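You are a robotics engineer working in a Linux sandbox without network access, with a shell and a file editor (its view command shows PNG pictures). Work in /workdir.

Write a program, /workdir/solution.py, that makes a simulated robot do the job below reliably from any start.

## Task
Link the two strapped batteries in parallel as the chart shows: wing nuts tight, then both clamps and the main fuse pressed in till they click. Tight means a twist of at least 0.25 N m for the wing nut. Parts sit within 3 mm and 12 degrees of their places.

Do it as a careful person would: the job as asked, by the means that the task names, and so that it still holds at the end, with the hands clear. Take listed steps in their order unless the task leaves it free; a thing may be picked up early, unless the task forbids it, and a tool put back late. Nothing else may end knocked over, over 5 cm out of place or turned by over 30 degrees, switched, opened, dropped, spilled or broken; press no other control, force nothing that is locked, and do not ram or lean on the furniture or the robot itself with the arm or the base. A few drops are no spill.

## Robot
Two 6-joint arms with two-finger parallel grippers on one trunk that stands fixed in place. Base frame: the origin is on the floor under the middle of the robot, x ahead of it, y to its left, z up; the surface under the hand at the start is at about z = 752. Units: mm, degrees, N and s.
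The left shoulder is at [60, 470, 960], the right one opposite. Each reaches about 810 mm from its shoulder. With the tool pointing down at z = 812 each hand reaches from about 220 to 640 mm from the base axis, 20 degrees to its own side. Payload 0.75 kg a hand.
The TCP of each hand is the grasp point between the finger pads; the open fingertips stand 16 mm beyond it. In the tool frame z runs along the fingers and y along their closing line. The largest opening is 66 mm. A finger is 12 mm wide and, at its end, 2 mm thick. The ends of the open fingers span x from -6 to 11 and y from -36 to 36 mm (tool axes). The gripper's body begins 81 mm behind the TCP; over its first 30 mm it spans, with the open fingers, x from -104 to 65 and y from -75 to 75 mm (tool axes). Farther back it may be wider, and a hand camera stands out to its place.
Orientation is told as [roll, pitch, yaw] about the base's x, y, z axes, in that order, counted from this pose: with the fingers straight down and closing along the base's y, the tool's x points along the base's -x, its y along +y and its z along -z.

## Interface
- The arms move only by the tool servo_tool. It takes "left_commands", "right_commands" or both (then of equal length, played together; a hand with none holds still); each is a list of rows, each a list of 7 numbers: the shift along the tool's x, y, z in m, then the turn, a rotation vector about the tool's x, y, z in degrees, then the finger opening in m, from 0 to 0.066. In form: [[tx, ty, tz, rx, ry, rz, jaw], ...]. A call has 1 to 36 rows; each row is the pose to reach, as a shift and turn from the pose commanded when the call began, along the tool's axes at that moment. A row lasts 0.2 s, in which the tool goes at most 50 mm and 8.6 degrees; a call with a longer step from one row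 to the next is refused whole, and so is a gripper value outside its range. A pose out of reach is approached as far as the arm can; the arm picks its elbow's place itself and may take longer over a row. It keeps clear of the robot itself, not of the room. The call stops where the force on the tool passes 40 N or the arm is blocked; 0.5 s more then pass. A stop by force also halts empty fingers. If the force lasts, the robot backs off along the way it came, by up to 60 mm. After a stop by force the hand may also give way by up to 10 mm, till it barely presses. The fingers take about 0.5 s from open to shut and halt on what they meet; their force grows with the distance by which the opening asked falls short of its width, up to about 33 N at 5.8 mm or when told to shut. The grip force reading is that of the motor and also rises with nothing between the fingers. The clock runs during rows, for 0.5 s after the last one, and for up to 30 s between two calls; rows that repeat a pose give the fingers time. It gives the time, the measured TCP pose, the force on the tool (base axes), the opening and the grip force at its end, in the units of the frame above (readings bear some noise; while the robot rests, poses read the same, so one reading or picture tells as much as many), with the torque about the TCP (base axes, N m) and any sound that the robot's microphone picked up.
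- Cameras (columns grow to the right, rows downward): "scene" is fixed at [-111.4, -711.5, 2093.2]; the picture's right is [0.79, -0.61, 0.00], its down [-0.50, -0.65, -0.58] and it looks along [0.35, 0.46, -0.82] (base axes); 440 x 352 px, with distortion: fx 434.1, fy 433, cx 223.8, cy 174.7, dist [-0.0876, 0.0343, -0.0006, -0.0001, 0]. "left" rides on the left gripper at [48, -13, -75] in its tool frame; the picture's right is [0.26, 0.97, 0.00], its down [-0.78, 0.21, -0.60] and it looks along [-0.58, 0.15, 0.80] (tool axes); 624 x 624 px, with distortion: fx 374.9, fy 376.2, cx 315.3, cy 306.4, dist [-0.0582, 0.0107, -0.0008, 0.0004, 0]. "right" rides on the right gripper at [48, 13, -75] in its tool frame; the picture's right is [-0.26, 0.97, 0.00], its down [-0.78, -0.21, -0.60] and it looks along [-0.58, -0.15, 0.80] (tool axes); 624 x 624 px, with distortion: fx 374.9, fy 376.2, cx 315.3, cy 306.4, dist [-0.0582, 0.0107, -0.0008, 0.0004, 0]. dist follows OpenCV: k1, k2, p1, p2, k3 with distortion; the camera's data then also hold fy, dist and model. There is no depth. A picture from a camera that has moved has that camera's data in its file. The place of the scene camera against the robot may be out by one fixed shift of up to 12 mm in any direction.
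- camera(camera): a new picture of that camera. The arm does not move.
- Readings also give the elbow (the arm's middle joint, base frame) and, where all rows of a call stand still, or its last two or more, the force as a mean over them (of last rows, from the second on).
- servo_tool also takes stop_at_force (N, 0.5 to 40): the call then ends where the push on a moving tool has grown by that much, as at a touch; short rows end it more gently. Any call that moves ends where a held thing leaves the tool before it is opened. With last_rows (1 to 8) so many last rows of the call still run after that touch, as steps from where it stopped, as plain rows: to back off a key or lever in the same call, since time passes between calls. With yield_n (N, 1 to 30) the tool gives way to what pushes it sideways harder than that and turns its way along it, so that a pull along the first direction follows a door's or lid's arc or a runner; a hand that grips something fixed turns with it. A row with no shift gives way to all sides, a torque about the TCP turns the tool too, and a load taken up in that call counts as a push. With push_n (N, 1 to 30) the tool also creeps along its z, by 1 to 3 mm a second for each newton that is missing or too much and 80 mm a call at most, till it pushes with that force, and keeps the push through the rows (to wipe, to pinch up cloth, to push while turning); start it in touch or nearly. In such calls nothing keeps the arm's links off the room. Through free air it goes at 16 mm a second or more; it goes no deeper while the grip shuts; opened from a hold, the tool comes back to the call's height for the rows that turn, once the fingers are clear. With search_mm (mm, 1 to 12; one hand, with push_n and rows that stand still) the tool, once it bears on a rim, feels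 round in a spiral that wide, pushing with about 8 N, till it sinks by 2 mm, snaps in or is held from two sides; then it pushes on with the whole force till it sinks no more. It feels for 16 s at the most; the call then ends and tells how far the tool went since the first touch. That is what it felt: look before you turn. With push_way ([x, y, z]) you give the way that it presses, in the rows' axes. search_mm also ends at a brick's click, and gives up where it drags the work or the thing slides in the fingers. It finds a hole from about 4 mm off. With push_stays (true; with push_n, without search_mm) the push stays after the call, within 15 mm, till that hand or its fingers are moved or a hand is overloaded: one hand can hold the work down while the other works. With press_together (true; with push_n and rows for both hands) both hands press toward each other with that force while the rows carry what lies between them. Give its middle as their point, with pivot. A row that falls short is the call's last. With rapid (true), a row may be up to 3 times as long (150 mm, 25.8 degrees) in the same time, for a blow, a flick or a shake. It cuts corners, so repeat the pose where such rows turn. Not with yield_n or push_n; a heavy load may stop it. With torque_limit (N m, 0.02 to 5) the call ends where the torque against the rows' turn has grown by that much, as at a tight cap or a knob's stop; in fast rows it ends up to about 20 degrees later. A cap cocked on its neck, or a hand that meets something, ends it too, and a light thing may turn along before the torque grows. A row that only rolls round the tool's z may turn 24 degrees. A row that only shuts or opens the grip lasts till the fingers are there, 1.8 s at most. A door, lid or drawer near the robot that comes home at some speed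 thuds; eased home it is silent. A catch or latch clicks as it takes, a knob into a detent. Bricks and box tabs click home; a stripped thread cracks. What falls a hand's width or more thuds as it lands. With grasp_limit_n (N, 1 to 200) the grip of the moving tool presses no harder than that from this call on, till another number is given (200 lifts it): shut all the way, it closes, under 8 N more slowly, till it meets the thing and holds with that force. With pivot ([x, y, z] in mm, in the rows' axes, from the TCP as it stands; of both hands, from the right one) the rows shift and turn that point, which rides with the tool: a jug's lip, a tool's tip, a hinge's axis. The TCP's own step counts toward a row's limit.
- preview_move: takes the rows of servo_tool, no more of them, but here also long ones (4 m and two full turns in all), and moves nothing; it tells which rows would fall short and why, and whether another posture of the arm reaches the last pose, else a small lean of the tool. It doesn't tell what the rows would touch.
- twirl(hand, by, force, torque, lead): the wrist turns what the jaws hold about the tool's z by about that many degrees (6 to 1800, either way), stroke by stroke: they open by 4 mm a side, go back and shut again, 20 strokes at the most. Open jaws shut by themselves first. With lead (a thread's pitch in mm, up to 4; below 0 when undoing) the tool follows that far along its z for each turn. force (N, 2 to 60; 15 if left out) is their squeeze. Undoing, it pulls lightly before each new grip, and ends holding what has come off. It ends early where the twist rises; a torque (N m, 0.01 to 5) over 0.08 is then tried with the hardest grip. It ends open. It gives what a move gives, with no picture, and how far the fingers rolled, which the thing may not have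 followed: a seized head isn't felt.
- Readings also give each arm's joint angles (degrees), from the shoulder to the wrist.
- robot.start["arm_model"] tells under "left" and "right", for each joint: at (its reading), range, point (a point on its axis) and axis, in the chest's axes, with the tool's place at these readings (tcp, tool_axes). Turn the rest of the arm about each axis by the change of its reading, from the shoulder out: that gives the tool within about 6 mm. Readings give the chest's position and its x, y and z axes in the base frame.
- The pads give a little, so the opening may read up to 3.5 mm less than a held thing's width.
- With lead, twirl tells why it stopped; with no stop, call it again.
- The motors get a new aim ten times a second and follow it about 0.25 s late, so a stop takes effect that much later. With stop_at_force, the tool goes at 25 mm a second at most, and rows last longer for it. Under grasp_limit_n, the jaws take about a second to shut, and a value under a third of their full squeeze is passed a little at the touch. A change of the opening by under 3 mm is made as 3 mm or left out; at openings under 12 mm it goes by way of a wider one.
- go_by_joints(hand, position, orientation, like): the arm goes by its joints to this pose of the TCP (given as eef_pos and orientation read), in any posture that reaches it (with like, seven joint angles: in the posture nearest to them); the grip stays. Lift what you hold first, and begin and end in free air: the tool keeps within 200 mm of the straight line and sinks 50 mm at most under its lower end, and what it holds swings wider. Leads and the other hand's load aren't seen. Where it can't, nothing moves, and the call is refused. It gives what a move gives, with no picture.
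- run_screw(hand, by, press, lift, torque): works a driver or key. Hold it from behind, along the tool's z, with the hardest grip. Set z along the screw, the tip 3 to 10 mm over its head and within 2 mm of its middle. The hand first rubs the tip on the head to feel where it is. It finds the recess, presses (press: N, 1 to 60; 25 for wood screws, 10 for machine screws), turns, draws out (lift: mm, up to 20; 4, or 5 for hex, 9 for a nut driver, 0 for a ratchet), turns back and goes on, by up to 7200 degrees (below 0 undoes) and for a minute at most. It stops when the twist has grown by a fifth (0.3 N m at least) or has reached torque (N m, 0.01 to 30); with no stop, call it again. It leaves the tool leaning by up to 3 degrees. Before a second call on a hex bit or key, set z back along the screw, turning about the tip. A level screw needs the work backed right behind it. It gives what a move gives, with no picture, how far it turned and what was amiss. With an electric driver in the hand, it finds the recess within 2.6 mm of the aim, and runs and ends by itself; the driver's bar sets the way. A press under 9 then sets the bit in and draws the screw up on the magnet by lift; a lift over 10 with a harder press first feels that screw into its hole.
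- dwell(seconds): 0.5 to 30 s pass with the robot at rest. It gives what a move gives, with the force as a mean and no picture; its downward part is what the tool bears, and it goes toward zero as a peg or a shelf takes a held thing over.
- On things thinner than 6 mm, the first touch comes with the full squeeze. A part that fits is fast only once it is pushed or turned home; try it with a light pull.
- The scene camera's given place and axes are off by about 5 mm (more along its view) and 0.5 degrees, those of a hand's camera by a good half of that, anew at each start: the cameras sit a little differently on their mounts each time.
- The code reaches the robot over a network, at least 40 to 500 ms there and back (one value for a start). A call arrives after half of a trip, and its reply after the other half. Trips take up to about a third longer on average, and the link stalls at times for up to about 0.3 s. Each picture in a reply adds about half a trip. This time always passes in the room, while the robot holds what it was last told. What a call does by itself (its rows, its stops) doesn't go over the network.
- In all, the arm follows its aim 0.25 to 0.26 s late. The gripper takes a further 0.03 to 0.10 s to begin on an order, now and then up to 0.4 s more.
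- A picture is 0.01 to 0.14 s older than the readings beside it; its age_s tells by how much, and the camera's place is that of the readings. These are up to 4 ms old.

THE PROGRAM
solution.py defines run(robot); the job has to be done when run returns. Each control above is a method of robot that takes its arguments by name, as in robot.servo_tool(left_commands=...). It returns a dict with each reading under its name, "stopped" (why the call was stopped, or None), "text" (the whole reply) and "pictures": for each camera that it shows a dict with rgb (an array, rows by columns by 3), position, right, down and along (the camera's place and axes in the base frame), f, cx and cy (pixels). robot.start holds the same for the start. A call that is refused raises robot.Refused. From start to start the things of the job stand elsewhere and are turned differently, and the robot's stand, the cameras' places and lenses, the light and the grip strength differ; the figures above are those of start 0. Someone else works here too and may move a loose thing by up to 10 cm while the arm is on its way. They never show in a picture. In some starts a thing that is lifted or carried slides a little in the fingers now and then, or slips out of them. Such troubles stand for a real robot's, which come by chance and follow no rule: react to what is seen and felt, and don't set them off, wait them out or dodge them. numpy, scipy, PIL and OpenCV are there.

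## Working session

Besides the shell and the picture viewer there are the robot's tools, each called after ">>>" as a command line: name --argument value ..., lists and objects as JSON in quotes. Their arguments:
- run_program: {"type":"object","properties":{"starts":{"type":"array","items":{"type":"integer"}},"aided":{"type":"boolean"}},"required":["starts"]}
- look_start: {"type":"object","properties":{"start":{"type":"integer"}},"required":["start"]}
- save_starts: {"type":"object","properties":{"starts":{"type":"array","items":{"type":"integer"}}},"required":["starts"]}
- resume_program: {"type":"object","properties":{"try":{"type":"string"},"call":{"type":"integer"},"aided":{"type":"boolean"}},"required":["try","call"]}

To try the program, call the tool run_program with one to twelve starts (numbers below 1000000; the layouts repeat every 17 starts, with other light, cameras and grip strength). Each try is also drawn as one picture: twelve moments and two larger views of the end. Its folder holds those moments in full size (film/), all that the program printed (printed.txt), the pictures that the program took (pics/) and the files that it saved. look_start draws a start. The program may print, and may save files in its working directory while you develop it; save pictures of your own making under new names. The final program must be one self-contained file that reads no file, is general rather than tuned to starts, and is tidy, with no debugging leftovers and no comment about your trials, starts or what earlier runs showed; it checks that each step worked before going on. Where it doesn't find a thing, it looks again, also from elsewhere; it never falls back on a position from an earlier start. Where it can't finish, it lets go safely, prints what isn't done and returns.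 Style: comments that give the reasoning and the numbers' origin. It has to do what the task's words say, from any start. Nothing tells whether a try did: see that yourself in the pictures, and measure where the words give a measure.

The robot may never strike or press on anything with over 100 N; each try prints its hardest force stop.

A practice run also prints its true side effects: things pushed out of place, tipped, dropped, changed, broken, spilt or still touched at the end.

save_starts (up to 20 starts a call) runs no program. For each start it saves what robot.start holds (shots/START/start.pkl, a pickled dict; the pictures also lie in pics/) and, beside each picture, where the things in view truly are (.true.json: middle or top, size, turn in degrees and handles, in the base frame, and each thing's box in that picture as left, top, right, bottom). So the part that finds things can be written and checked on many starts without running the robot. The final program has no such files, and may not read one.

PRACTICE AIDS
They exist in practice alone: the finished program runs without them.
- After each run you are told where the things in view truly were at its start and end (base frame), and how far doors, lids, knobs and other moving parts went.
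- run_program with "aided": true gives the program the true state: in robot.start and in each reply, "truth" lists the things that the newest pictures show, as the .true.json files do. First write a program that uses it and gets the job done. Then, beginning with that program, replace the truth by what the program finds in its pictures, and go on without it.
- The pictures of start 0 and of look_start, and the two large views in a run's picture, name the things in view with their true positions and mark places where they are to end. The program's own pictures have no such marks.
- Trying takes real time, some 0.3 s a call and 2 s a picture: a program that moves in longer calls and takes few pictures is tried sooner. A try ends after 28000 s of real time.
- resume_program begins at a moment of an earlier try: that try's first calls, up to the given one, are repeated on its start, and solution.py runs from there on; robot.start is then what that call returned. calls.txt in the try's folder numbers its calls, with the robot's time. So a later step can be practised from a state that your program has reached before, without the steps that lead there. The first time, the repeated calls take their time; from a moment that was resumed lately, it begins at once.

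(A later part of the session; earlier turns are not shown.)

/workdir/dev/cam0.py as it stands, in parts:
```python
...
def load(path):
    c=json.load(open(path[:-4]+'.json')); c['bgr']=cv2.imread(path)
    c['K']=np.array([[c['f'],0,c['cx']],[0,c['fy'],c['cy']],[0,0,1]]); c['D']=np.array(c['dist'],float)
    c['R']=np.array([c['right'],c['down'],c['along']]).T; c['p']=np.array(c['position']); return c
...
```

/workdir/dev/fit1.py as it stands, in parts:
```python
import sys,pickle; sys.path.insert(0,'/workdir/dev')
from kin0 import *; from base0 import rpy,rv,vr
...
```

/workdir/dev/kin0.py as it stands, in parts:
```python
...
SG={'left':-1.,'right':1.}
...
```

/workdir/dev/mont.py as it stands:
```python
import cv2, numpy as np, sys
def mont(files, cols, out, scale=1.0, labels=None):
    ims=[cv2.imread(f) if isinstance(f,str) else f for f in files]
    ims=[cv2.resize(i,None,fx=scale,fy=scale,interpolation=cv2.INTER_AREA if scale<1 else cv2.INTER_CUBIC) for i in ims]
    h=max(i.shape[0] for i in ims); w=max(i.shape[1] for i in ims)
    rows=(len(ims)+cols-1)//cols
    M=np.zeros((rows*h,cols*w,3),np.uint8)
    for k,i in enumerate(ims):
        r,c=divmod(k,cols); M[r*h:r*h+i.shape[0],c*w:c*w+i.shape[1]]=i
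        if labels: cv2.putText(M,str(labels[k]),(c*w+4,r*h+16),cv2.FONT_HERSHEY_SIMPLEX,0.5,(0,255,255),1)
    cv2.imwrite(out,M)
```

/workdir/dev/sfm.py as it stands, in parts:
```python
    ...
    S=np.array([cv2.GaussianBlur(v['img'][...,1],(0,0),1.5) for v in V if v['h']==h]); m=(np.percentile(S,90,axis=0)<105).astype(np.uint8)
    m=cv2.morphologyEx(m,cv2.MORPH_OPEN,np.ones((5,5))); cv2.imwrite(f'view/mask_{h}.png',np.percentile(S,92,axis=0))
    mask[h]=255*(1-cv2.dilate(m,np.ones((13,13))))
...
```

```bash
cd /workdir
python3 -c "
import sys,glob; sys.path.insert(0,'dev')
from mont import *
P='runs/004_start0/pics/'
def cr(f,u,v,s=80): return cv2.rotate(cv2.imread(P+f+'.png'),cv2.ROTATE_180)[max(0,v-s):v+s,max(0,u-s):u+s]
mont([cr('012_left',215,544),cr('013_right',435,505),cr('010_right',350,520),cr('019_left',110,544),cr('019_left',295,425),cr('020_right',335,425),cr('023_left',380,475),cr('024_right',270,440)],4,'view/a.png',2.6)
"
```

```text
(no output)
```

View /workdir/view/a.png

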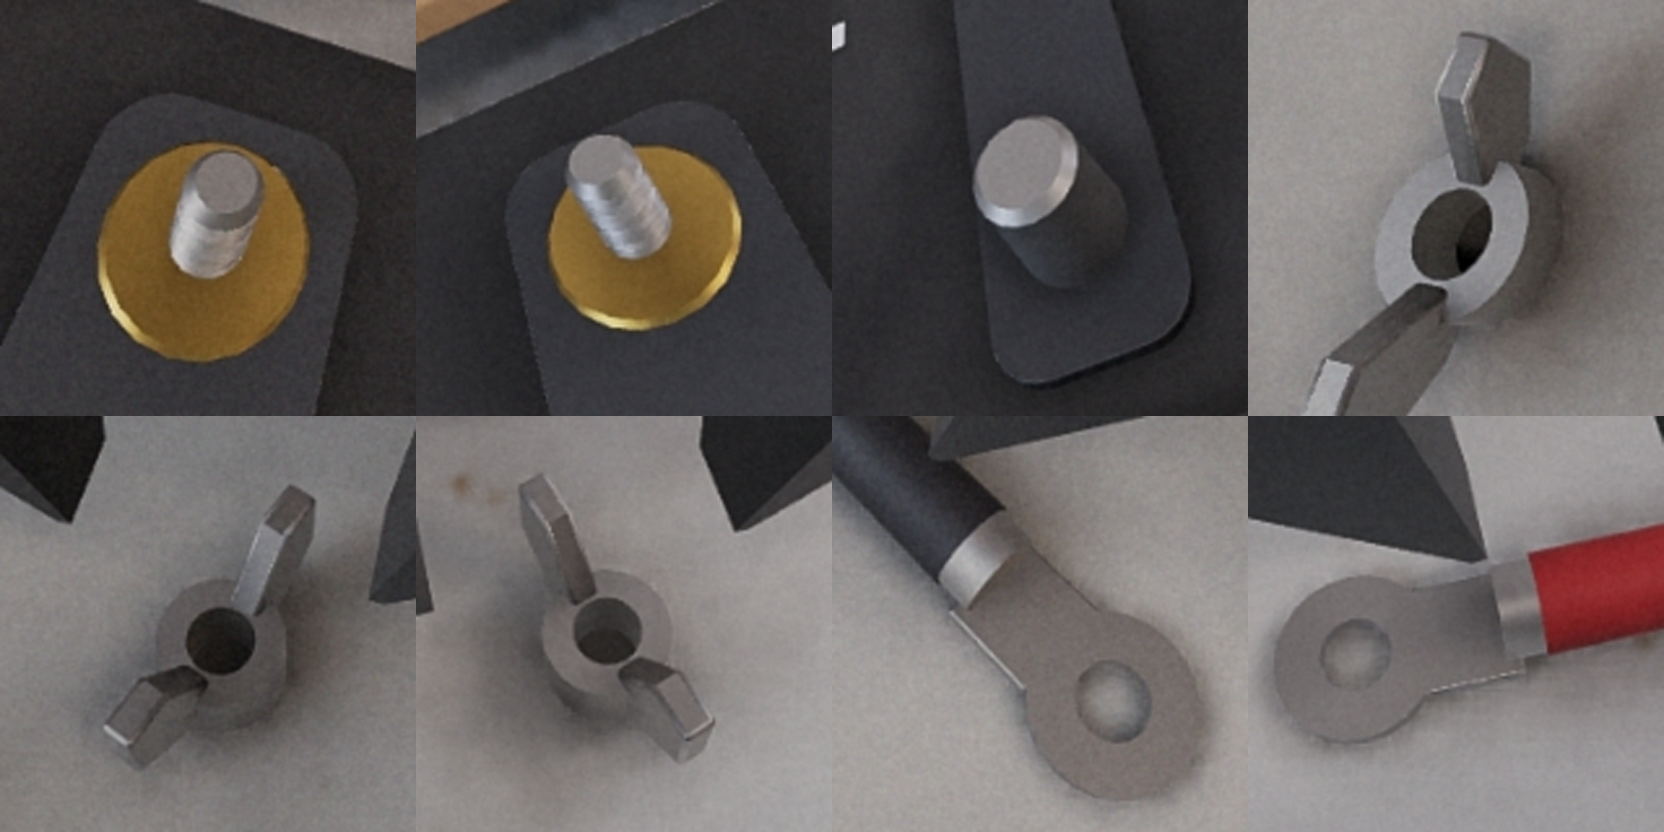

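```bash
cd /workdir; cat > dev/ortho.py <<'E'
import sys,pickle,cv2; sys.path.insert(0,'/workdir/dev')
from kin0 import *; from base0 import rpy,rv,vr
K=np.array([[374.9,0,315.3],[0,376.2,306.4],[0,0,1]]);D=np.array([-0.0582,0.0107,-0.0008,0.0004,0])
run='runs/005_start0'
V,X,O=pickle.load(open(run+'/ba.pkl','rb'));z=pickle.load(open(run+'/z.pkl','rb'));G=vr(z[3:6]);c=np.array([400,50,950])
X=(X-c)@G.T*(1+z[6]/100)+c+z[:3]
V=[v for v in V if v['n']>45]
for v in V: v['P']=G@(v['P']-c)*(1+z[6]/100)+c+z[:3];v['Rt']=G@v['Rt'];v['img']=cv2.imread(f"{run}/im_{v['k']:03d}_{v['h']}.png")
def proj(v,P):
    c=(P-v['P'])@v['Rt'];x=c[...,:2]/c[...,2:].clip(1);r=(x**2).sum(-1,keepdims=True).clip(0,3);return (x*(1+D[0]*r+D[1]*r*r)*[374.9,376.2]+[315.3,306.4]).astype(np.float32)
if __name__=='__main__':
    M={h:cv2.dilate((cv2.imread(f'view/mask_{h}.png',0)<75).astype(np.uint8),np.ones((9,9))) for h in SG}
    s=3;xs=np.arange(610,230,-1/s);ys=np.arange(270,-130,-1/s);P=np.stack([*np.meshgrid(xs,ys,indexing='ij'),np.full((len(xs),len(ys)),905.)],-1)
    S=[]
    for v in V:
        uv=proj(v,P);im=cv2.remap(v['img'],uv,None,1).astype(np.float32);m=cv2.remap(M[v['h']],uv,None,0,borderValue=1);im[m>0]=np.nan;S.append(im)
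    im=np.nan_to_num(np.nanmedian(S,0));im=(255*(im/255)**.7).astype(np.uint8)
    for x in range(240,611,20): cv2.putText(im,str(x),(0,int((610-x)*s)),0,.4,(0,255,255));cv2.line(im,(30,int((610-x)*s)),(45,int((610-x)*s)),(0,255,255))
    for y in range(-120,271,20): cv2.putText(im,str(y),(int((270-y)*s),12),0,.4,(0,255,255));cv2.line(im,(int((270-y)*s),14),(int((270-y)*s),30),(0,255,255))
    cv2.imwrite('view/a.png',im)
    n=np.bincount(O[:,1].astype(int),minlength=len(X));Y=X[n>=4]
    for nm,g in(('top',(Y[:,0]>250)&(Y[:,0]<590)&(abs(Y[:,1]-65)<190)),('table',(Y[:,2]<760)&(Y[:,2]>700))): print(nm,np.sort(Y[g][:,2]).round(1))
E
python3 dev/ortho.py 2>/dev/null
```

```text
top [915.5 916.3 916.7 916.8 916.9 917.  919.2 919.6 919.8 920.4 920.5 921.3
 921.4 921.5 921.8 921.9 922.8 923.1 923.4 926.  926.8 926.9 927.  927.6
 927.7 928.  928.9 928.9 929.5 929.5 929.5 929.6 929.6 929.7 929.7 929.7
 929.7 929.9 929.9 930.  930.  930.1 930.1 930.1 930.2 930.2 930.3 930.3
 930.3 930.3 930.3 930.3 930.3 930.4 930.4 930.4 930.5 930.5 930.6 930.6
 930.6 930.6 930.7 930.7 930.8 930.8 930.8 930.9 930.9 930.9 931.  931.
 931.  931.  931.1 931.2 931.4 931.5 931.5 931.6 931.6 931.7 931.8 932.6
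 933.2 933.2 933.5 934.4 934.5 934.7 934.8 935.  935.1 935.4]
table [730.7 731.8 731.9 732.1 732.4 734.1 734.5 735.4 735.4 736.2 736.4 736.5
 737.1 737.7 738.4 738.9 740.  741.1 741.1 741.9 742.1 742.3 742.9 743.
 743.2 743.3 743.4 743.7 743.9 743.9 744.1 744.6 744.9 745.  745.4 745.9
 746.2 746.3 746.3 746.3 746.5 746.6 746.8 747.1 747.5 748.1 748.2 748.4
 749.6 751.  751.  751.4 752.6 752.8 753.2 754.9 755.7 756.3 757.2 758.2
 758.5 758.6 759.5 759.5 759.6]
```

View /workdir/view/a.png

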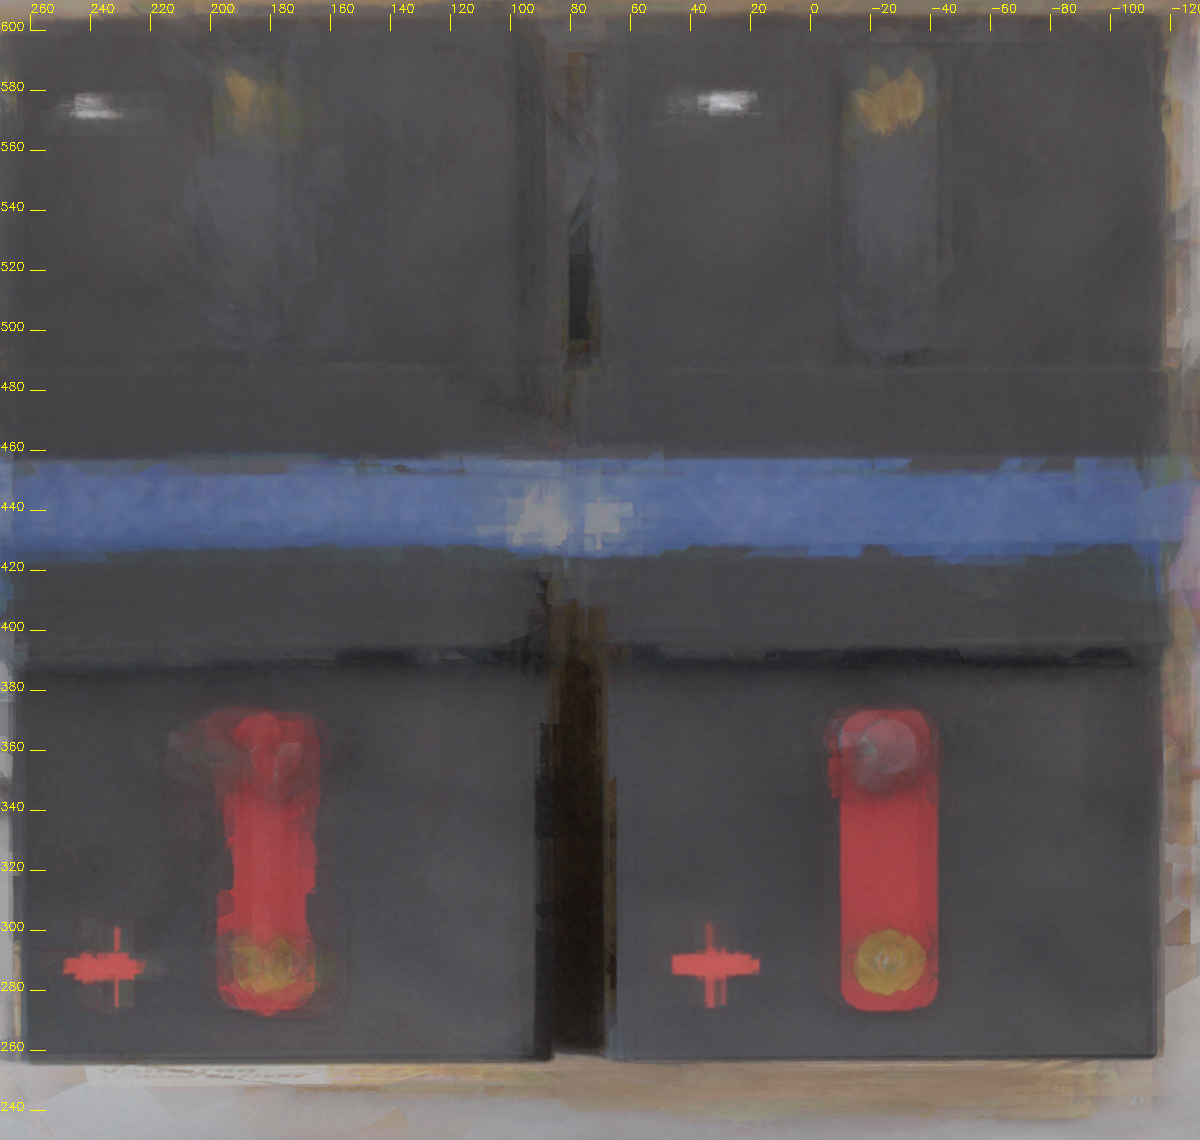

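```bash
cd /workdir; mkdir -p src; cat > src/p1_geom.py <<'E'
import cv2
import numpy as np
from scipy.optimize import least_squares, minimize
from scipy.spatial import ConvexHull
from scipy.spatial.transform import Rotation

# ------------------------------------------------------------------ poses
# A pose is a 4 x 4 matrix (mm). A small change of one is six numbers: a shift (mm) and a turn
# about its own origin (a rotation vector in degrees), both along the outer frame's axes.

X, Y, Z = np.eye(3)
HANDS = ("left", "right")
SIDE = {"left": 1.0, "right": -1.0}
DOWN = np.diag([-1.0, 1.0, -1.0])       # the tool's axes at orientation [0, 0, 0]
inv = np.linalg.inv
norm = np.linalg.norm


def unit(v):
    return v / np.maximum(norm(v, axis=-1, keepdims=True), 1e-9)


def turn(vector):
    return Rotation.from_rotvec(vector, degrees=True).as_matrix()


def turn_of(rotation):
    return Rotation.from_matrix(rotation).as_rotvec(degrees=True)


def pose(place=(0, 0, 0), rotation=np.eye(3)):
    result = np.eye(4)
    result[:3, :3], result[:3, 3] = rotation, place
    return result


def upright(place, yaw=0.0):
    return pose(place, turn(Z * yaw))


def at(frame, points):
    return np.asarray(points, float) @ frame[:3, :3].T + frame[:3, 3]


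def shifted(frame, shift):
    return pose(frame[:3, 3] + shift, frame[:3, :3])


def nudged(frame, change):
    return pose(frame[:3, 3] + change[:3], turn(change[3:]) @ frame[:3, :3])


def change_to(start, end):
    return np.r_[end[:3, 3] - start[:3, 3], turn_of(end[:3, :3] @ start[:3, :3].T)]


def turned_about(frame, point, vector):
    rotation = turn(vector)
    return pose(point + rotation @ (frame[:3, 3] - point), rotation @ frame[:3, :3])


def heading(vector):
    return np.degrees(np.arctan2(vector[1], vector[0]))


def way(yaw):
    return turn(Z * yaw)[:, 0]


def wrap(angle, period=360.0):
    return (angle + period / 2) % period - period / 2


def angle_between(a, b):
    return np.degrees(np.arccos(np.clip(unit(a) @ unit(b), -1, 1)))
E
cat > src/p2_vision.py <<'E'


# ------------------------------------------------------------------ shapes and their edges
# Things are found by laying a wire model over a picture and pulling its edges onto the picture's.
# An edge's kind says how its inner side differs from its outer one.

ANY, LIGHT, DARK, RED, YELLOW, BLUE, UNRED, UNYELLOW, HIDDEN = range(9)
KIND_CHANNEL = np.array([0, 0, 0, 1, 2, 2, 1, 2])       # brightness, redness, yellowness
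KIND_SIGN = np.array([0, 1, -1, 1, 1, -1, -1, -1])
CHANNELS = np.array([[0.33, 0.34, 0.33], [1.0, -1.0, 0.0], [0.5, 0.5, -1.0]], np.float32)


class Shape:
    """Edge samples plus the convex solids that may hide them."""

    def __init__(self, step=2.0):
        self.step = step
        self.rows, self.cones, self.solids = [], [], []

    def _add(self, points, tangent, out, face1, face2, outline, crease):
        vectors = np.broadcast_arrays(points, tangent, out, face1, face2)
        self.rows.append(np.c_[np.hstack(vectors), np.tile([outline, crease], (len(points), 1))])

    def _fractions(self, length, step=None):
        count = max(1, int(round(length / (step or self.step))))
        return (np.arange(count)[:, None] + 0.5) / count

    def mark(self, corners, kind, sides=None, step=None):
        """A flat figure that faces up, its corners listed counter-clockwise."""
        corners = np.asarray(corners, float)
        for i in sides or range(len(corners)):
            a, b = corners[i], corners[(i + 1) % len(corners)]
            self._add(a + (b - a) * self._fractions(norm(b - a), step), unit(b - a),
                      np.cross(unit(b - a), Z), Z, -Z, kind, HIDDEN)
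        return self

    def rim(self, centre, face, radius, outline, crease=ANY, wall=1, step=None, arc=(0, 360)):
        """The round edge of a face: its outer edge (wall 1), a hole's (-1) or a flat mark's (0)."""
        face = unit(np.asarray(face, float))
        first = X if abs(face[0]) < 0.9 else Z
        span = np.radians(arc[1] - arc[0])
        angles = np.radians(arc[0]) + span * self._fractions(span * radius, step)
        radial = np.cos(angles) * first + np.sin(angles) * np.cross(face, first)
        self._add(centre + radius * radial, np.cross(face, radial), radial, face,
                  radial if wall > 0 else -face, outline, crease)
        return self

    def cone(self, a, b, radius_a, radius_b, kind, solid=True, step=None):
        """The side of a cylinder or cone; its outline depends on the eye's place."""
        a, b = np.asarray(a, float), np.asarray(b, float)
        if kind != HIDDEN:
            self.cones.append((a, b, radius_a, radius_b, kind, self._fractions(norm(b - a), step)))
        if solid:
            axis = unit(b - a)
            first = X if abs(axis[0]) < 0.9 else Z
            angles = np.arange(12)[:, None] * np.pi / 6
            radial = np.cos(angles) * first + np.sin(angles) * np.cross(axis, first)
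            self.block(np.r_[a + radius_a * radial, b + radius_b * radial], HIDDEN, HIDDEN)
        return self

    def block(self, corners, outline, crease=ANY, step=None, keep=None):
        """A convex solid; keep(points) picks the part of its edges that is really there."""
        corners = np.asarray(corners, float)
        hull = ConvexHull(corners)
        self.solids.append(np.unique(hull.equations.round(6), axis=0))
        if outline == HIDDEN and crease == HIDDEN:
            return self
        edges = {}
        for i, triangle in enumerate(hull.simplices):
            for k, j in enumerate(hull.neighbors[i]):
                if j > i and hull.equations[i, :3] @ hull.equations[j, :3] < 0.95:
                    edges[tuple(sorted(np.delete(triangle, k)))] = hull.equations[[i, j], :3]
        for (i, j), faces in sorted(edges.items()):
            a, b = corners[i], corners[j]
            points = a + (b - a) * self._fractions(norm(b - a), step)
            points = points[keep(points)] if keep else points
            self._add(points, unit(b - a), faces.sum(0), *faces, outline, crease)
        return self

    def samples(self, eye):
        """Points, tangents, outward directions and kinds of the edges, seen from the eye."""
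        rows = np.concatenate(self.rows) if self.rows else np.zeros((0, 17))
        to_eye = unit(eye - rows[:, :3])
        facing = [(rows[:, k:k + 3] * to_eye).sum(1) for k in (9, 12)]
        kinds = np.where(np.minimum(*facing) > 0.08, rows[:, 16], rows[:, 15])
        kinds[np.maximum(*facing) < 0.08] = HIDDEN
        parts = [np.c_[rows[:, :9], kinds]]
        for a, b, radius_a, radius_b, kind, fractions in self.cones:
            axis = unit(b - a)
            across = eye - a - axis * ((eye - a) @ axis)
            radius_at_eye = radius_a + (radius_b - radius_a) * ((eye - a) @ axis) / norm(b - a)
            lean = radius_at_eye / max(norm(across), 1e-6)
            for side in (1, -1):
                radial = (np.clip(lean, -1, 1) * unit(across)
                          + side * np.sqrt(max(0, 1 - lean ** 2)) * np.cross(axis, unit(across)))
                start, end = a + radius_a * radial, b + radius_b * radial
                rest = np.r_[unit(end - start), radial, kind if abs(lean) < 0.7 else HIDDEN]
                parts.append(np.c_[start + (end - start) * fractions, np.tile(rest, (len(fractions), 1))])
        rows = np.concatenate(parts)
        return rows[:, :3], rows[:, 3:6], rows[:, 6:9], rows[:, 9].astype(int)

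    def hides(self, eye, points, margin=-0.25):
        """Which of the points lie behind a solid, grown by the margin."""
        hidden = np.zeros(len(points), bool)
        for planes in self.solids:
            start = planes[:, :3] @ eye + planes[:, 3] - margin
            rate = (points - eye) @ planes[:, :3].T
            with np.errstate(divide="ignore", invalid="ignore"):
                crossing = -start / rate
            enters = np.where(rate < 0, crossing, 0).max(1)
            leaves = np.where(rate >= 0, crossing, 1).min(1)
            hidden |= np.maximum(enters, 0) < np.minimum(leaves, 1)
        return hidden


def box(xs, ys, zs):
    return np.array([(x, y, z) for x in xs for y in ys for z in zs], float)


def rectangle(x0, x1, y0, y1, z):
    return np.array([(x0, y0, z), (x1, y0, z), (x1, y1, z), (x0, y1, z)], float)


class Picture:
    """One camera picture, with the search for edges in it. Points are in the camera's frame."""

    def __init__(self, data):
        self.rgb = np.ascontiguousarray(data["rgb"])
        self.focal = np.array([data["f"], data.get("fy", data["f"])])
        self.centre = np.array([data["cx"], data["cy"]])
        self.dist = np.array(data.get("dist", np.zeros(5)), float)
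        self.size = np.array(self.rgb.shape[1::-1])
        self.channels = cv2.GaussianBlur(self.rgb.astype(np.float32), (0, 0), 0.7) @ CHANNELS.T
        self.screens = []                # (shape, its pose in the camera's frame, margin): in the way

    def pixels(self, points):
        flat = points[..., :2] / np.maximum(points[..., 2:], 5.0)
        x, y = flat[..., 0], flat[..., 1]
        k1, k2, p1, p2 = self.dist[:4]
        r2 = np.minimum(x * x + y * y, 2.0)
        skew = np.stack([2 * p1 * x * y + p2 * (r2 + 2 * x * x), p1 * (r2 + 2 * y * y) + 2 * p2 * x * y], -1)
        return (flat * (1 + k1 * r2 + k2 * r2 ** 2)[..., None] + skew) * self.focal + self.centre

    def rays(self, pixels):
        matrix = np.array([[self.focal[0], 0, self.centre[0]], [0, self.focal[1], self.centre[1]], [0, 0, 1]])
        flat = cv2.undistortPoints(np.asarray(pixels, float).reshape(-1, 1, 2), matrix, self.dist)[:, 0]
        return np.c_[flat, np.ones(len(flat))]

    def shows(self, points, border=4):
        pixels = self.pixels(points)
        seen = (points[:, 2] > 20) & (pixels > border).all(1) & (pixels < self.size - 1 - border).all(1)
        for shape, frame, margin in self.screens:
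            back = inv(frame)
            seen[seen] = ~shape.hides(back[:3, 3], at(back, points[seen]), margin)
        return seen

    def outline(self, shape, frame):
        """The shape's visible edge samples: index, point, pixel, outward normal in the picture, kind."""
        eye = inv(frame)[:3, 3]
        points, tangents, outs, kinds = shape.samples(eye)
        index = np.flatnonzero((kinds != HIDDEN) & self.shows(at(frame, points)))
        index = index[~shape.hides(eye, points[index])]
        pixels, ahead, beside = (self.pixels(at(frame, points[index] + 0.2 * step))
                                 for step in (0, tangents[index], outs[index]))
        normals = unit(ahead - pixels)[:, ::-1] * [1, -1]
        normals *= np.where((normals * (beside - pixels)).sum(1) < 0, -1, 1)[:, None]
        return index, points[index], pixels, normals, kinds[index]

    def edges(self, pixels, normals, kinds, reach):
        """For each sample, how far along its normal the likeliest edge lies, and how clear it is (0 to 1)."""
        half = int(np.ceil(reach)) + 2
        steps = np.arange(-half, half + 1.0)
        tangents = normals[:, ::-1] * [1, -1]
        grid = pixels[:, None] + steps[:, None] * normals[:, None]
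        profile = np.mean([cv2.remap(self.channels, (grid + side * tangents[:, None]).astype(np.float32), None,
                                     cv2.INTER_LINEAR, borderMode=cv2.BORDER_REPLICATE)
                           for side in (-1.3, 0, 1.3)], 0)
        rows = np.arange(len(pixels))
        values = profile[rows, :, KIND_CHANNEL[kinds]]
        # Contrast as a share of the brightness there, so that shade and sunlight weigh alike.
        fall = (values[:, :-2] - values[:, 2:]) / (profile[:, :, 0].mean(1, keepdims=True) + 25)
        fall = np.where(KIND_SIGN[kinds, None] == 0, abs(fall), fall * KIND_SIGN[kinds, None])
        middle = fall[:, 1:-1]
        peaks = (middle >= fall[:, :-2]) & (middle > fall[:, 2:]) & (middle > 0)
        merit = peaks * np.sqrt(abs(middle)) * np.exp(-0.7 * (steps[2:-2] / reach) ** 2)
        best = merit.argmax(1)
        before, top, after = (fall[rows, best + k] for k in range(3))
        offset = steps[best + 2] + np.clip(0.5 * (after - before) / np.maximum(2 * top - before - after, 1e-6), -1, 1)
        # Grain makes steps of about 2 %; from 8 % on an edge is beyond doubt.
        return offset, np.clip((top - 0.02) / 0.06, 0, 1) * peaks[rows, best]
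E
cat > dev/lib.py <<'E'
import sys,pickle,glob,json,os
sys.path.insert(0,'/workdir/dev')
for _f in sorted(glob.glob('/workdir/src/p[0-9]*.py')): exec(compile(open(_f).read(),_f,'exec'))
from mont import mont
np.set_printoptions(linewidth=200,suppress=True,precision=2)
CAM=dict(f=374.9,fy=376.2,cx=315.3,cy=306.4,dist=[-0.0582,0.0107,-0.0008,0.0004,0])
def mkpic(bgr): return Picture({**CAM,'rgb':bgr[...,::-1]})
def draw(pic,items,centre=None,half=80,scale=3,gamma=.75):
    im=(255*(pic.rgb[...,::-1]/255.)**gamma).astype(np.uint8)
    if centre is None: c=np.array([312,312]);half=312
    else: c=np.round(centre).astype(int)
    o=c-half;M=np.array([[scale,0,-o[0]*scale],[0,scale,-o[1]*scale]],float);n=int(2*half*scale)
    im=cv2.warpAffine(im,M,(n,n),flags=cv2.INTER_CUBIC if scale>1 else cv2.INTER_AREA)
    for sh,fr in items:
        _,_,px,nm,kd=pic.outline(sh,fr)
        if not len(px): continue
        off,w=pic.edges(px,nm,kd,2)
        for p,a,b in zip(px,off,w): cv2.circle(im,tuple(np.round((p-o)*scale*16).astype(int)),16 if scale>1.5 else 8,(0,255,0) if abs(a)<1 and b>.2 else (255,0,255),-1,cv2.LINE_AA,4)
    return cv2.rotate(im,cv2.ROTATE_180)
def fit_geometry(build,g0,views,prior,reaches=(8,5,3,2,2),gs=None,verbose=True):
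    """views: list of [pic, frame(shape->cam)]; prior: per-view 6 sigmas; fits dict g and frames"""
    keys=list(g0);g=np.array([g0[k] for k in keys],float);G0=g.copy();F0=[v[1].copy() for v in views];n=len(g)
    gs=np.array([(gs or {}).get(k,5.) for k in keys])
    for reach in reaches:
        sh=build(dict(zip(keys,g)));alt=[]
        for k in range(n):
            for e in(1e-3,-1e-3):
                s2=build(dict(zip(keys,g+e*np.eye(n)[k])))
                if len(s2.samples(np.ones(3)*99)[0])==len(sh.samples(np.ones(3)*99)[0]): break
            alt.append((s2,e))
        rows=[]
        for pic,fr in views:
            idx,P,px,nm,kd=pic.outline(sh,fr)
            if len(idx)==0: rows.append((np.zeros((0,n)),np.zeros((0,6)),np.zeros(0),np.zeros(0)));continue
            off,w=pic.edges(px,nm,kd,reach);eye=inv(fr)[:3,3]
            Jg=np.array([((pic.pixels(at(fr,s2.samples(eye)[0][idx]))-px)*nm).sum(1)/e for s2,e in alt]).T.reshape(len(idx),n);Jg[abs(Jg)>50]=0
            Jv=np.array([((pic.pixels(at(nudged(fr,1e-3*d),P))-px)*nm).sum(1)/1e-3 for d in np.eye(6)]).T
            rows.append((Jg,Jv,off,w))
        dx=np.zeros(n+6*len(views))
        for it in range(6):
            H=np.zeros((len(dx),)*2);b=np.zeros(len(dx));H[:n,:n]=np.diag(gs**-2.);b[:n]=(G0-g)/gs**2;rs=[]
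            for i,(Jg,Jv,off,w) in enumerate(rows):
                ix=np.r_[:n,n+6*i:n+6*i+6];J=np.c_[Jg,Jv];r=off-J@dx[ix];ww=w/(1+(r/(reach/4 if it else reach))**2)/.7**2;rs+=list(r[w>.3])
                H[np.ix_(ix,ix)]+=J.T@(J*ww[:,None]);b[ix]+=J.T@(ww*off)
                W=prior(i,views[i][1]) if callable(prior) else np.diag(np.array(prior,float)**-2)
                H[np.ix_(ix[n:],ix[n:])]+=W;b[ix[n:]]+=W@change_to(views[i][1],F0[i])
            dx=np.linalg.solve(H,b)
        g+=dx[:n]
        for i,v in enumerate(views): v[1]=nudged(v[1],dx[n+6*i:n+6*i+6])
    sd=np.sqrt(np.diag(inv(H)))[:n]
    if verbose: print('med|r|',np.median(np.abs(rs)).round(2),' '.join(f'{k}={a:.2f}({s:.2f})' for k,a,s in zip(keys,g,sd)))
    return dict(zip(keys,g))
E
cat > dev/g_batt.py <<'E'
from lib import *
from ortho import V
def build(g):
    s=Shape(4.0)
    for side in(1,-1):
        y=side*g['b']
        for end in(1,-1):
            c=np.array([end*g['a'],y,0]);p=np.array([end*g['ap'],y,0])
            s.rim(c+Z*g['wz'],Z,g['wr'],YELLOW,wall=0,step=2.5)
            s.cone(c,c+Z*g['sh'],g['sr'],g['sr'],UNYELLOW,step=2.5)
            s.rim(c+Z*g['sh'],Z,g['sr'],UNYELLOW,HIDDEN,step=2)
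            s.cone(p,p+Z*g['ph'],g['pr'],g['pr'],HIDDEN).rim(p+Z*g['ph'],Z,g['pr'],LIGHT,LIGHT,step=2.5)
        x0,x1,w=g['p0'],g['p1'],g['pw']
        s.mark(rectangle(x0+9,x1-9,y-w,y+w,g['pz']),RED,[0,2]).mark(rectangle(x0,x1,y-w+9,y+w-9,g['pz']),RED,[1,3])
        L,t=g['L'],g['t'];q=np.array([(L,-t),(L,t),(t,t),(t,L),(-t,L),(-t,t),(-L,t),(-L,-t),(-t,-t),(-t,-L),(t,-L),(t,-t)])
        s.mark(np.c_[q+[g['px'],y+g['py']],np.full(12,g['tz'])],RED,step=3)
        s.mark(rectangle(g['mx']-g['mt'],g['mx']+g['mt'],y+g['my']-g['mL'],y+g['my']+g['mL'],g['tz']),LIGHT,step=3)
        s.mark(rectangle(g['s0'],g['s1'],y-70,y+70,g['sz']),BLUE,[1,3],step=8)
    return s
g0=dict(a=140,b=98,ap=75,wz=0,wr=10,sh=13,sr=4,ph=16,pr=8,p0=-155,p1=-60,pw=15,pz=-1,L=15,t=3,px=-140,py=55,tz=-3,mx=140,my=55,mt=3,mL=15,s0=-12.5,s1=12.5,sz=11)
if __name__=='__main__':
    B=upright([421,73,919]);M={h:cv2.dilate((cv2.imread(f'view/mask_{h}.png',0)<75).astype(np.uint8),np.ones((9,9))) for h in HANDS}
    views=[]
    for v in V:
        pic=mkpic(v['img']);m=M[v['h']]
        def shows(P,pic=pic,m=m):
            s=Picture.shows(pic,P);px=pic.pixels(P[s]).astype(int);s[s]=m[px[:,1],px[:,0]]==0;return s
        pic.shows=shows;views.append([pic,inv(pose(v['P'],v['Rt']))@B])
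    C=[pose(v['P'],v['Rt']) for v in V]
    g=fit_geometry(build,g0,views,[3,3,3,.5,.5,.5],(14,10,7,5),gs=dict(wz=1e-3,b=1,a=1))
    g=fit_geometry(build,g,views,[3,3,3,.5,.5,.5],(5,3,2,2),gs=dict(wz=1e-3,b=1e-3))
    W=np.array([change_to(np.eye(4),c@v[1]) for c,v in zip(C,views)]);print(np.median(W,0),np.median(abs(W-np.median(W,0)),0))
    for s in(0.98,.99,1,1.01,1.02):
        W=np.array([(c@pose(v[1][:3,3]*s,v[1][:3,:3]))[:3,3] for c,v in zip(C,views)]);print(s,np.median(W,0),np.mean(abs(W-np.median(W,0)),0))
    mont([draw(views[i][0],[(build(g),views[i][1])],scale=1) for i in(0,17)],2,'view/a.png');pickle.dump(g,open('dev/g_batt.pkl','wb'))
E
python3 dev/g_batt.py
```

```text
med|r| 0.15 a=135.73(0.21) b=100.67(0.16) ap=75.50(0.12) wz=-0.00(0.00) wr=10.76(0.02) sh=12.04(0.10) sr=4.04(0.02) ph=16.13(0.06) pr=7.92(0.02) p0=-150.87(0.24) p1=-55.80(0.11) pw=15.32(0.03) pz=-0.29(0.07) L=13.88(0.04) t=3.28(0.02) px=-135.68(0.21) py=55.45(0.09) tz=-1.73(0.07) mx=135.68(0.23) my=55.30(0.12) mt=3.47(0.04) mL=14.03(0.07) s0=-12.40(0.08) s1=13.32(0.09) sz=10.91(0.11)
med|r| 0.14 a=135.75(0.06) b=100.67(0.00) ap=75.45(0.05) wz=-0.00(0.00) wr=10.79(0.02) sh=11.55(0.13) sr=4.07(0.02) ph=16.13(0.06) pr=7.95(0.02) p0=-150.86(0.08) p1=-55.86(0.08) pw=15.30(0.02) pz=-0.24(0.08) L=13.88(0.03) t=3.28(0.02) px=-135.68(0.06) py=55.43(0.04) tz=-1.67(0.08) mx=135.67(0.12) my=55.32(0.08) mt=3.46(0.04) mL=14.02(0.07) s0=-12.53(0.09) s1=13.19(0.10) sz=11.10(0.12)
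[421.96  73.93 918.53  -0.1   -0.23   0.2 ] [0.23 0.22 0.38 0.04 0.09 0.04]
0.98 [418.63  73.45 922.65] [0.75 3.77 0.78]
0.99 [420.34  73.8  920.66] [0.51 1.97 0.76]
1 [421.96  73.93 918.53] [0.47 0.45 0.84]
1.01 [423.64  74.51 916.45] [0.88 1.64 1.08]
1.02 [425.25  74.87 914.25] [1.34 3.44 1.38]
```

View /workdir/view/a.png

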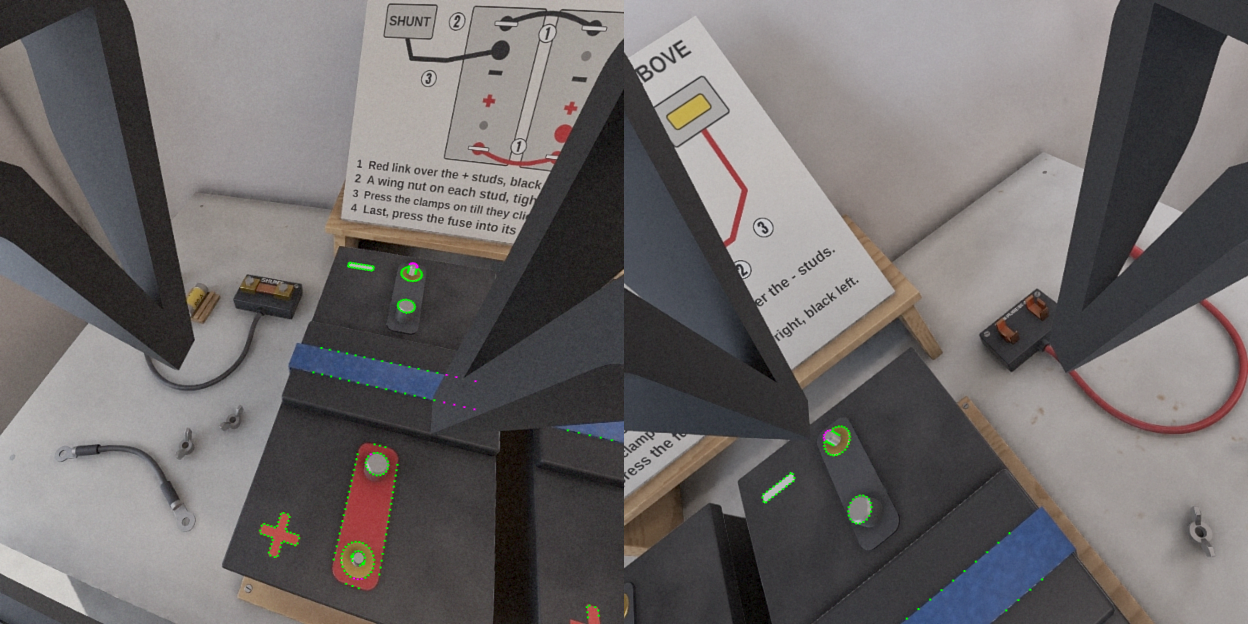

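```bash
cd /workdir; cat >> dev/lib.py <<'E'
def loadlog(run):
    """list of dict(k,hand,bgr,read,data,tool,mount)"""
    from base0 import rpy
    L=pickle.load(open(run+'/log.pkl','rb'));V=[]
    for k,(n,a,r) in enumerate(L):
        if 'left_eef_pos' in r: last=r
        for h in HANDS:
            if h in r.get('pictures',{}):
                c=r['pictures'][h];tool=pose(last[h+'_eef_pos'],rpy(*last[h+'_orientation']))
                cam=pose(c['position'],Rotation.from_matrix(np.array([c['right'],c['down'],c['along']]).T).as_matrix())
                V.append(dict(k=k,hand=h,file=f'{run}/im_{k:03d}_{h}.png',read=last,data=c,tool=tool,cam=cam,mount=inv(tool)@cam,jaw=last[h+'_gripper_width'],truth=r.get('truth')))
    return V
E
cat > dev/g_fing.py <<'E'
from lib import *
V=loadlog('runs/004_start0')
def tri(obs):
    A=np.zeros((3,3));b=np.zeros(3);R=[]
    for k,sg,uv in obs:
        v=[x for x in V if x['k']==k and x['hand']==('left' if k in(2,5,8,11,14,17,20,23,26) else 'right')][0];pic=mkpic(cv2.imread(v['file']))
        d=unit(v['mount'][:3,:3]@pic.rays([623-np.array(uv)])[0])*[1,sg,1];p=v['mount'][:3,3]*[1,sg,1]-Y*v['jaw']/2;M=np.eye(3)-np.outer(d,d);A+=M;b+=M@p;R.append((M,p))
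    x=np.linalg.solve(A,b);return x,np.array([norm(M@(x-p)) for M,p in R])
print('L near',tri([(2,1,(181,370)),(2,-1,(432,433)),(17,1,(242,386)),(17,-1,(357,416)),(20,1,(262,390)),(20,-1,(339,411))]))
print('L far',tri([(2,1,(195,340)),(2,-1,(437,400)),(17,1,(255,355)),(17,-1,(363,383)),(20,1,(272,358)),(20,-1,(343,380))]))
print('R near',tri([(3,1,(185,438)),(3,-1,(442,372)),(18,1,(260,420)),(18,-1,(378,389)),(21,1,(281,415)),(21,-1,(360,393))]))
print('R far',tri([(3,1,(183,403)),(3,-1,(426,343)),(18,1,(254,388)),(18,-1,(365,358)),(21,1,(275,385)),(21,-1,(348,362))]))
print('bulge corner',tri([(17,-1,(448,328)),(20,-1,(402,322)),(18,1,(174,333)),(21,1,(215,326))]))
print('bulge top',tri([(17,-1,(565,151)),(20,-1,(488,140)),(18,1,(49,150)),(21,1,(133,138))]))
ims=[]
for i in range(17):
    row=[]
    for h,pts in(('left',[(188,355),(434,417)]),('right',[(184,420),(434,357)])):
        im=cv2.rotate(cv2.imread(f'shots/{i}/pics/000_{h}.png'),cv2.ROTATE_180)
        for u,v in pts:
            c=cv2.resize((255*(im[v-30:v+30,u-20:u+20]/255.)**.55).astype(np.uint8),None,fx=2.4,fy=2.4);c[72,::4]=c[::4,48]=(0,255,255);row.append(c)
    ims.append(np.vstack(row))
cv2.imwrite('view/a.png',np.hstack(ims))
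E
python3 dev/g_fing.py
```

```text
L near (array([ 9.75,  0.51, 15.24]), array([0.43, 0.75, 0.17, 0.57, 0.48, 0.1 ]))
L far (array([ 1.23,  0.16, 13.42]), array([0.86, 1.37, 0.34, 0.54, 0.7 , 0.82]))
R near (array([11.64,  0.68, 14.83]), array([0.77, 0.14, 0.49, 0.33, 0.23, 0.64]))
R far (array([ 2.49,  0.48, 14.76]), array([0.75, 0.46, 0.76, 0.26, 0.63, 0.85]))
bulge corner (array([ 21.28,   6.72, -39.64]), array([0.68, 0.54, 0.78, 0.55]))
bulge top (array([ 22.86,   7.9 , -62.33]), array([0.47, 0.38, 0.63, 0.24]))
```

View /workdir/view/a.png

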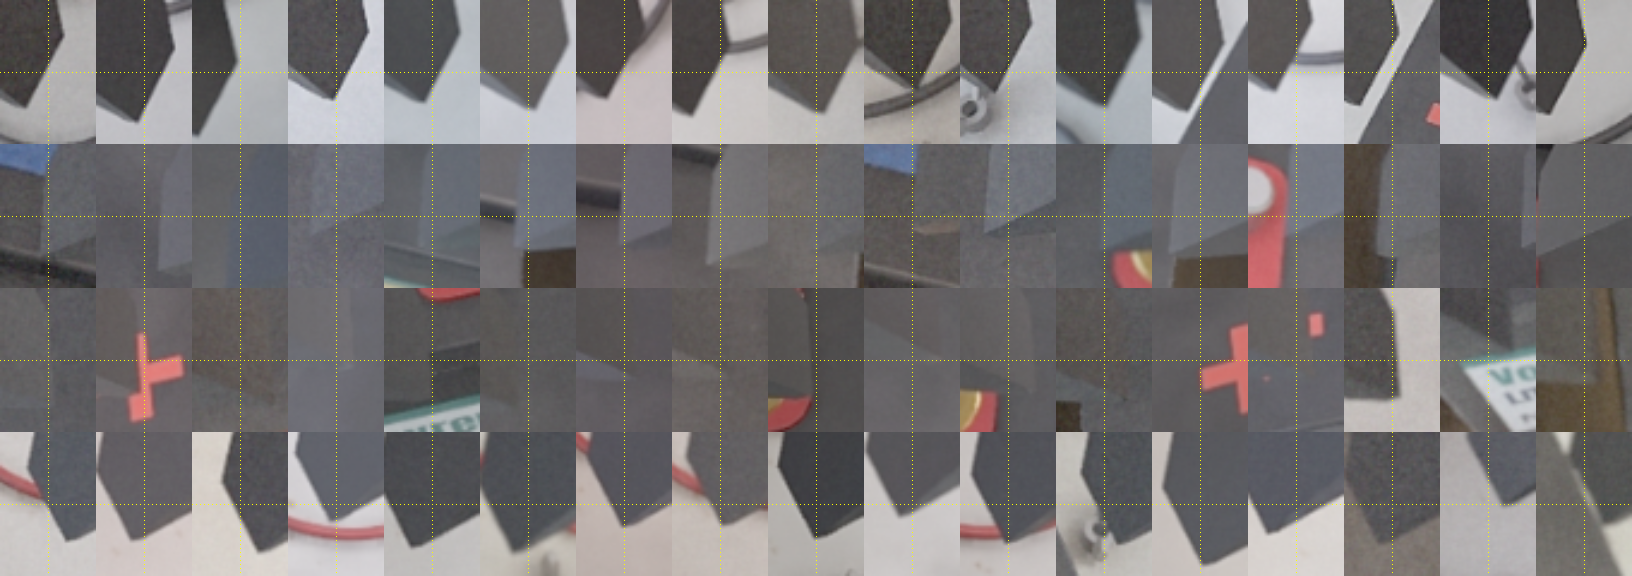

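```bash
cd /workdir; cat > dev/g_fing.py <<'E'
from lib import *
from base0 import rpy
V=[v for v in loadlog('runs/004_start0') if v['k']>=14]
for v in V: v['pic']=mkpic(cv2.imread(v['file']));v['id']=HANDS.index(v['hand'])
def lines(g,jaw):
    P=[];T=[];O=[]
    for s in(1,-1):
        far,near=np.array([g[0],0,16]),np.array([g[1],0,16.]);n2=near+[0,g[6],0]
        for a,b,o,n in((far,near,Z,5),(far,np.array([g[2],0,-24]),-X,14),(n2,np.array([g[3],g[4],-24]),X+Y,14)):
            f=(np.arange(n)[:,None]+.7)/(n+.4);p=a+(b-a)*f+Y*(jaw/2+g[5]);P.append(p*[1,s,1]);T.append(np.tile(unit(b-a)*[1,s,1],(n,1)));O.append(np.tile(o*[1,s,1],(n,1)))
    return np.vstack(P),np.vstack(T),np.vstack(O)
g=np.array([2.5,11.5,-22,14,14,0,0]);M=np.array([[0,0,0,0,0,0.],[0,0,0,0,0,0]])
def px(v,g,M,P): return v['pic'].pixels(at(inv(nudged(v['mount'],M[v['id']])),P))
for reach in(25,18,12,8,5,3,2):
    for v in V:
        P,T,O=lines(g,v['jaw']);p=px(v,g,M,P);n=unit(px(v,g,M,P+.2*T)-p)[:,::-1]*[1,-1];n*=np.sign((n*(px(v,g,M,P+.2*O)-p)).sum(1))[:,None]
        off,w=v['pic'].edges(p,n,np.full(len(p),DARK),reach);v['t']=p+n*off[:,None];v['n']=n;v['w']=w*((p>3)&(p<620)).all(1)
    def res(z):
        g,M=z[:7],z[7:].reshape(2,6)
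        return np.r_[np.concatenate([((px(v,g,M,lines(g,v['jaw'])[0])-v['t'])*v['n']).sum(1)*v['w'] for v in V]),(M/[2,2,2,.2,.2,.2]).ravel()*.5,g[5],g[6]]
    s=least_squares(res,np.r_[g,M.ravel()],loss='cauchy',f_scale=reach/4);g,M=s.x[:7],s.x[7:].reshape(2,6)
    print(g,M.ravel(),np.median(abs(s.fun)))
ims=[]
for v in V[0:1]+V[3:5]:
    im=(255*(v['pic'].rgb[...,::-1]/255)**.6).astype(np.uint8).copy()
    for p in px(v,g,M,lines(g,v['jaw'])[0]): cv2.circle(im,tuple((p*16).astype(int)),20,(0,255,0),-1,cv2.LINE_AA,4)
    ims.append(cv2.rotate(im,cv2.ROTATE_180)[100:480,50:570])
mont(ims,3,'view/a.png')
E
python3 dev/g_fing.py
```

```text
[-2.41 12.19 -1.41 14.55 17.79  2.25 -4.89] [ 2.    1.11 -3.65  1.76 -0.88 -1.46 -2.   -4.49 -5.4  -2.23  0.95 -0.85] 1.6882672946708965
[-0.71 10.4  -4.97 17.35 17.8   1.25 -1.09] [ 1.92  0.01 -0.78  1.1  -1.04 -1.53 -1.93 -2.93 -2.55 -1.56  0.89 -0.34] 0.9957154182019771
[-0.72 10.2  -7.01 19.14 13.99  1.38 -0.65] [ 0.57  0.31 -1.4   0.73 -0.06 -0.71 -0.57 -2.79 -1.89 -1.49 -0.1  -0.29] 0.8140978867473734
[-0.73 10.19 -7.32 19.65 12.45  1.34 -0.79] [ 0.32  1.53 -1.57  1.11  0.11 -0.09 -0.31 -3.09 -1.56 -1.64 -0.35 -0.32] 0.5910068040115077
[-0.45 10.44 -7.26 19.81 12.33  1.21 -0.97] [ 0.39  2.29 -1.25  1.41  0.09  0.14 -0.39 -3.26 -1.22 -1.69 -0.27 -0.35] 0.49644574354343285
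[-0.4  10.67 -7.28 19.83 12.32  1.2  -1.49] [ 0.44  2.7  -1.15  1.56  0.07  0.28 -0.44 -3.41 -1.16 -1.74 -0.2  -0.39] 0.30524679574080704
[-0.26 10.72 -7.13 19.94 12.31  1.08 -1.24] [ 0.44  2.95 -0.83  1.65  0.05  0.34 -0.44 -3.55 -0.82 -1.79 -0.21 -0.42] 0.20400251481752393
```

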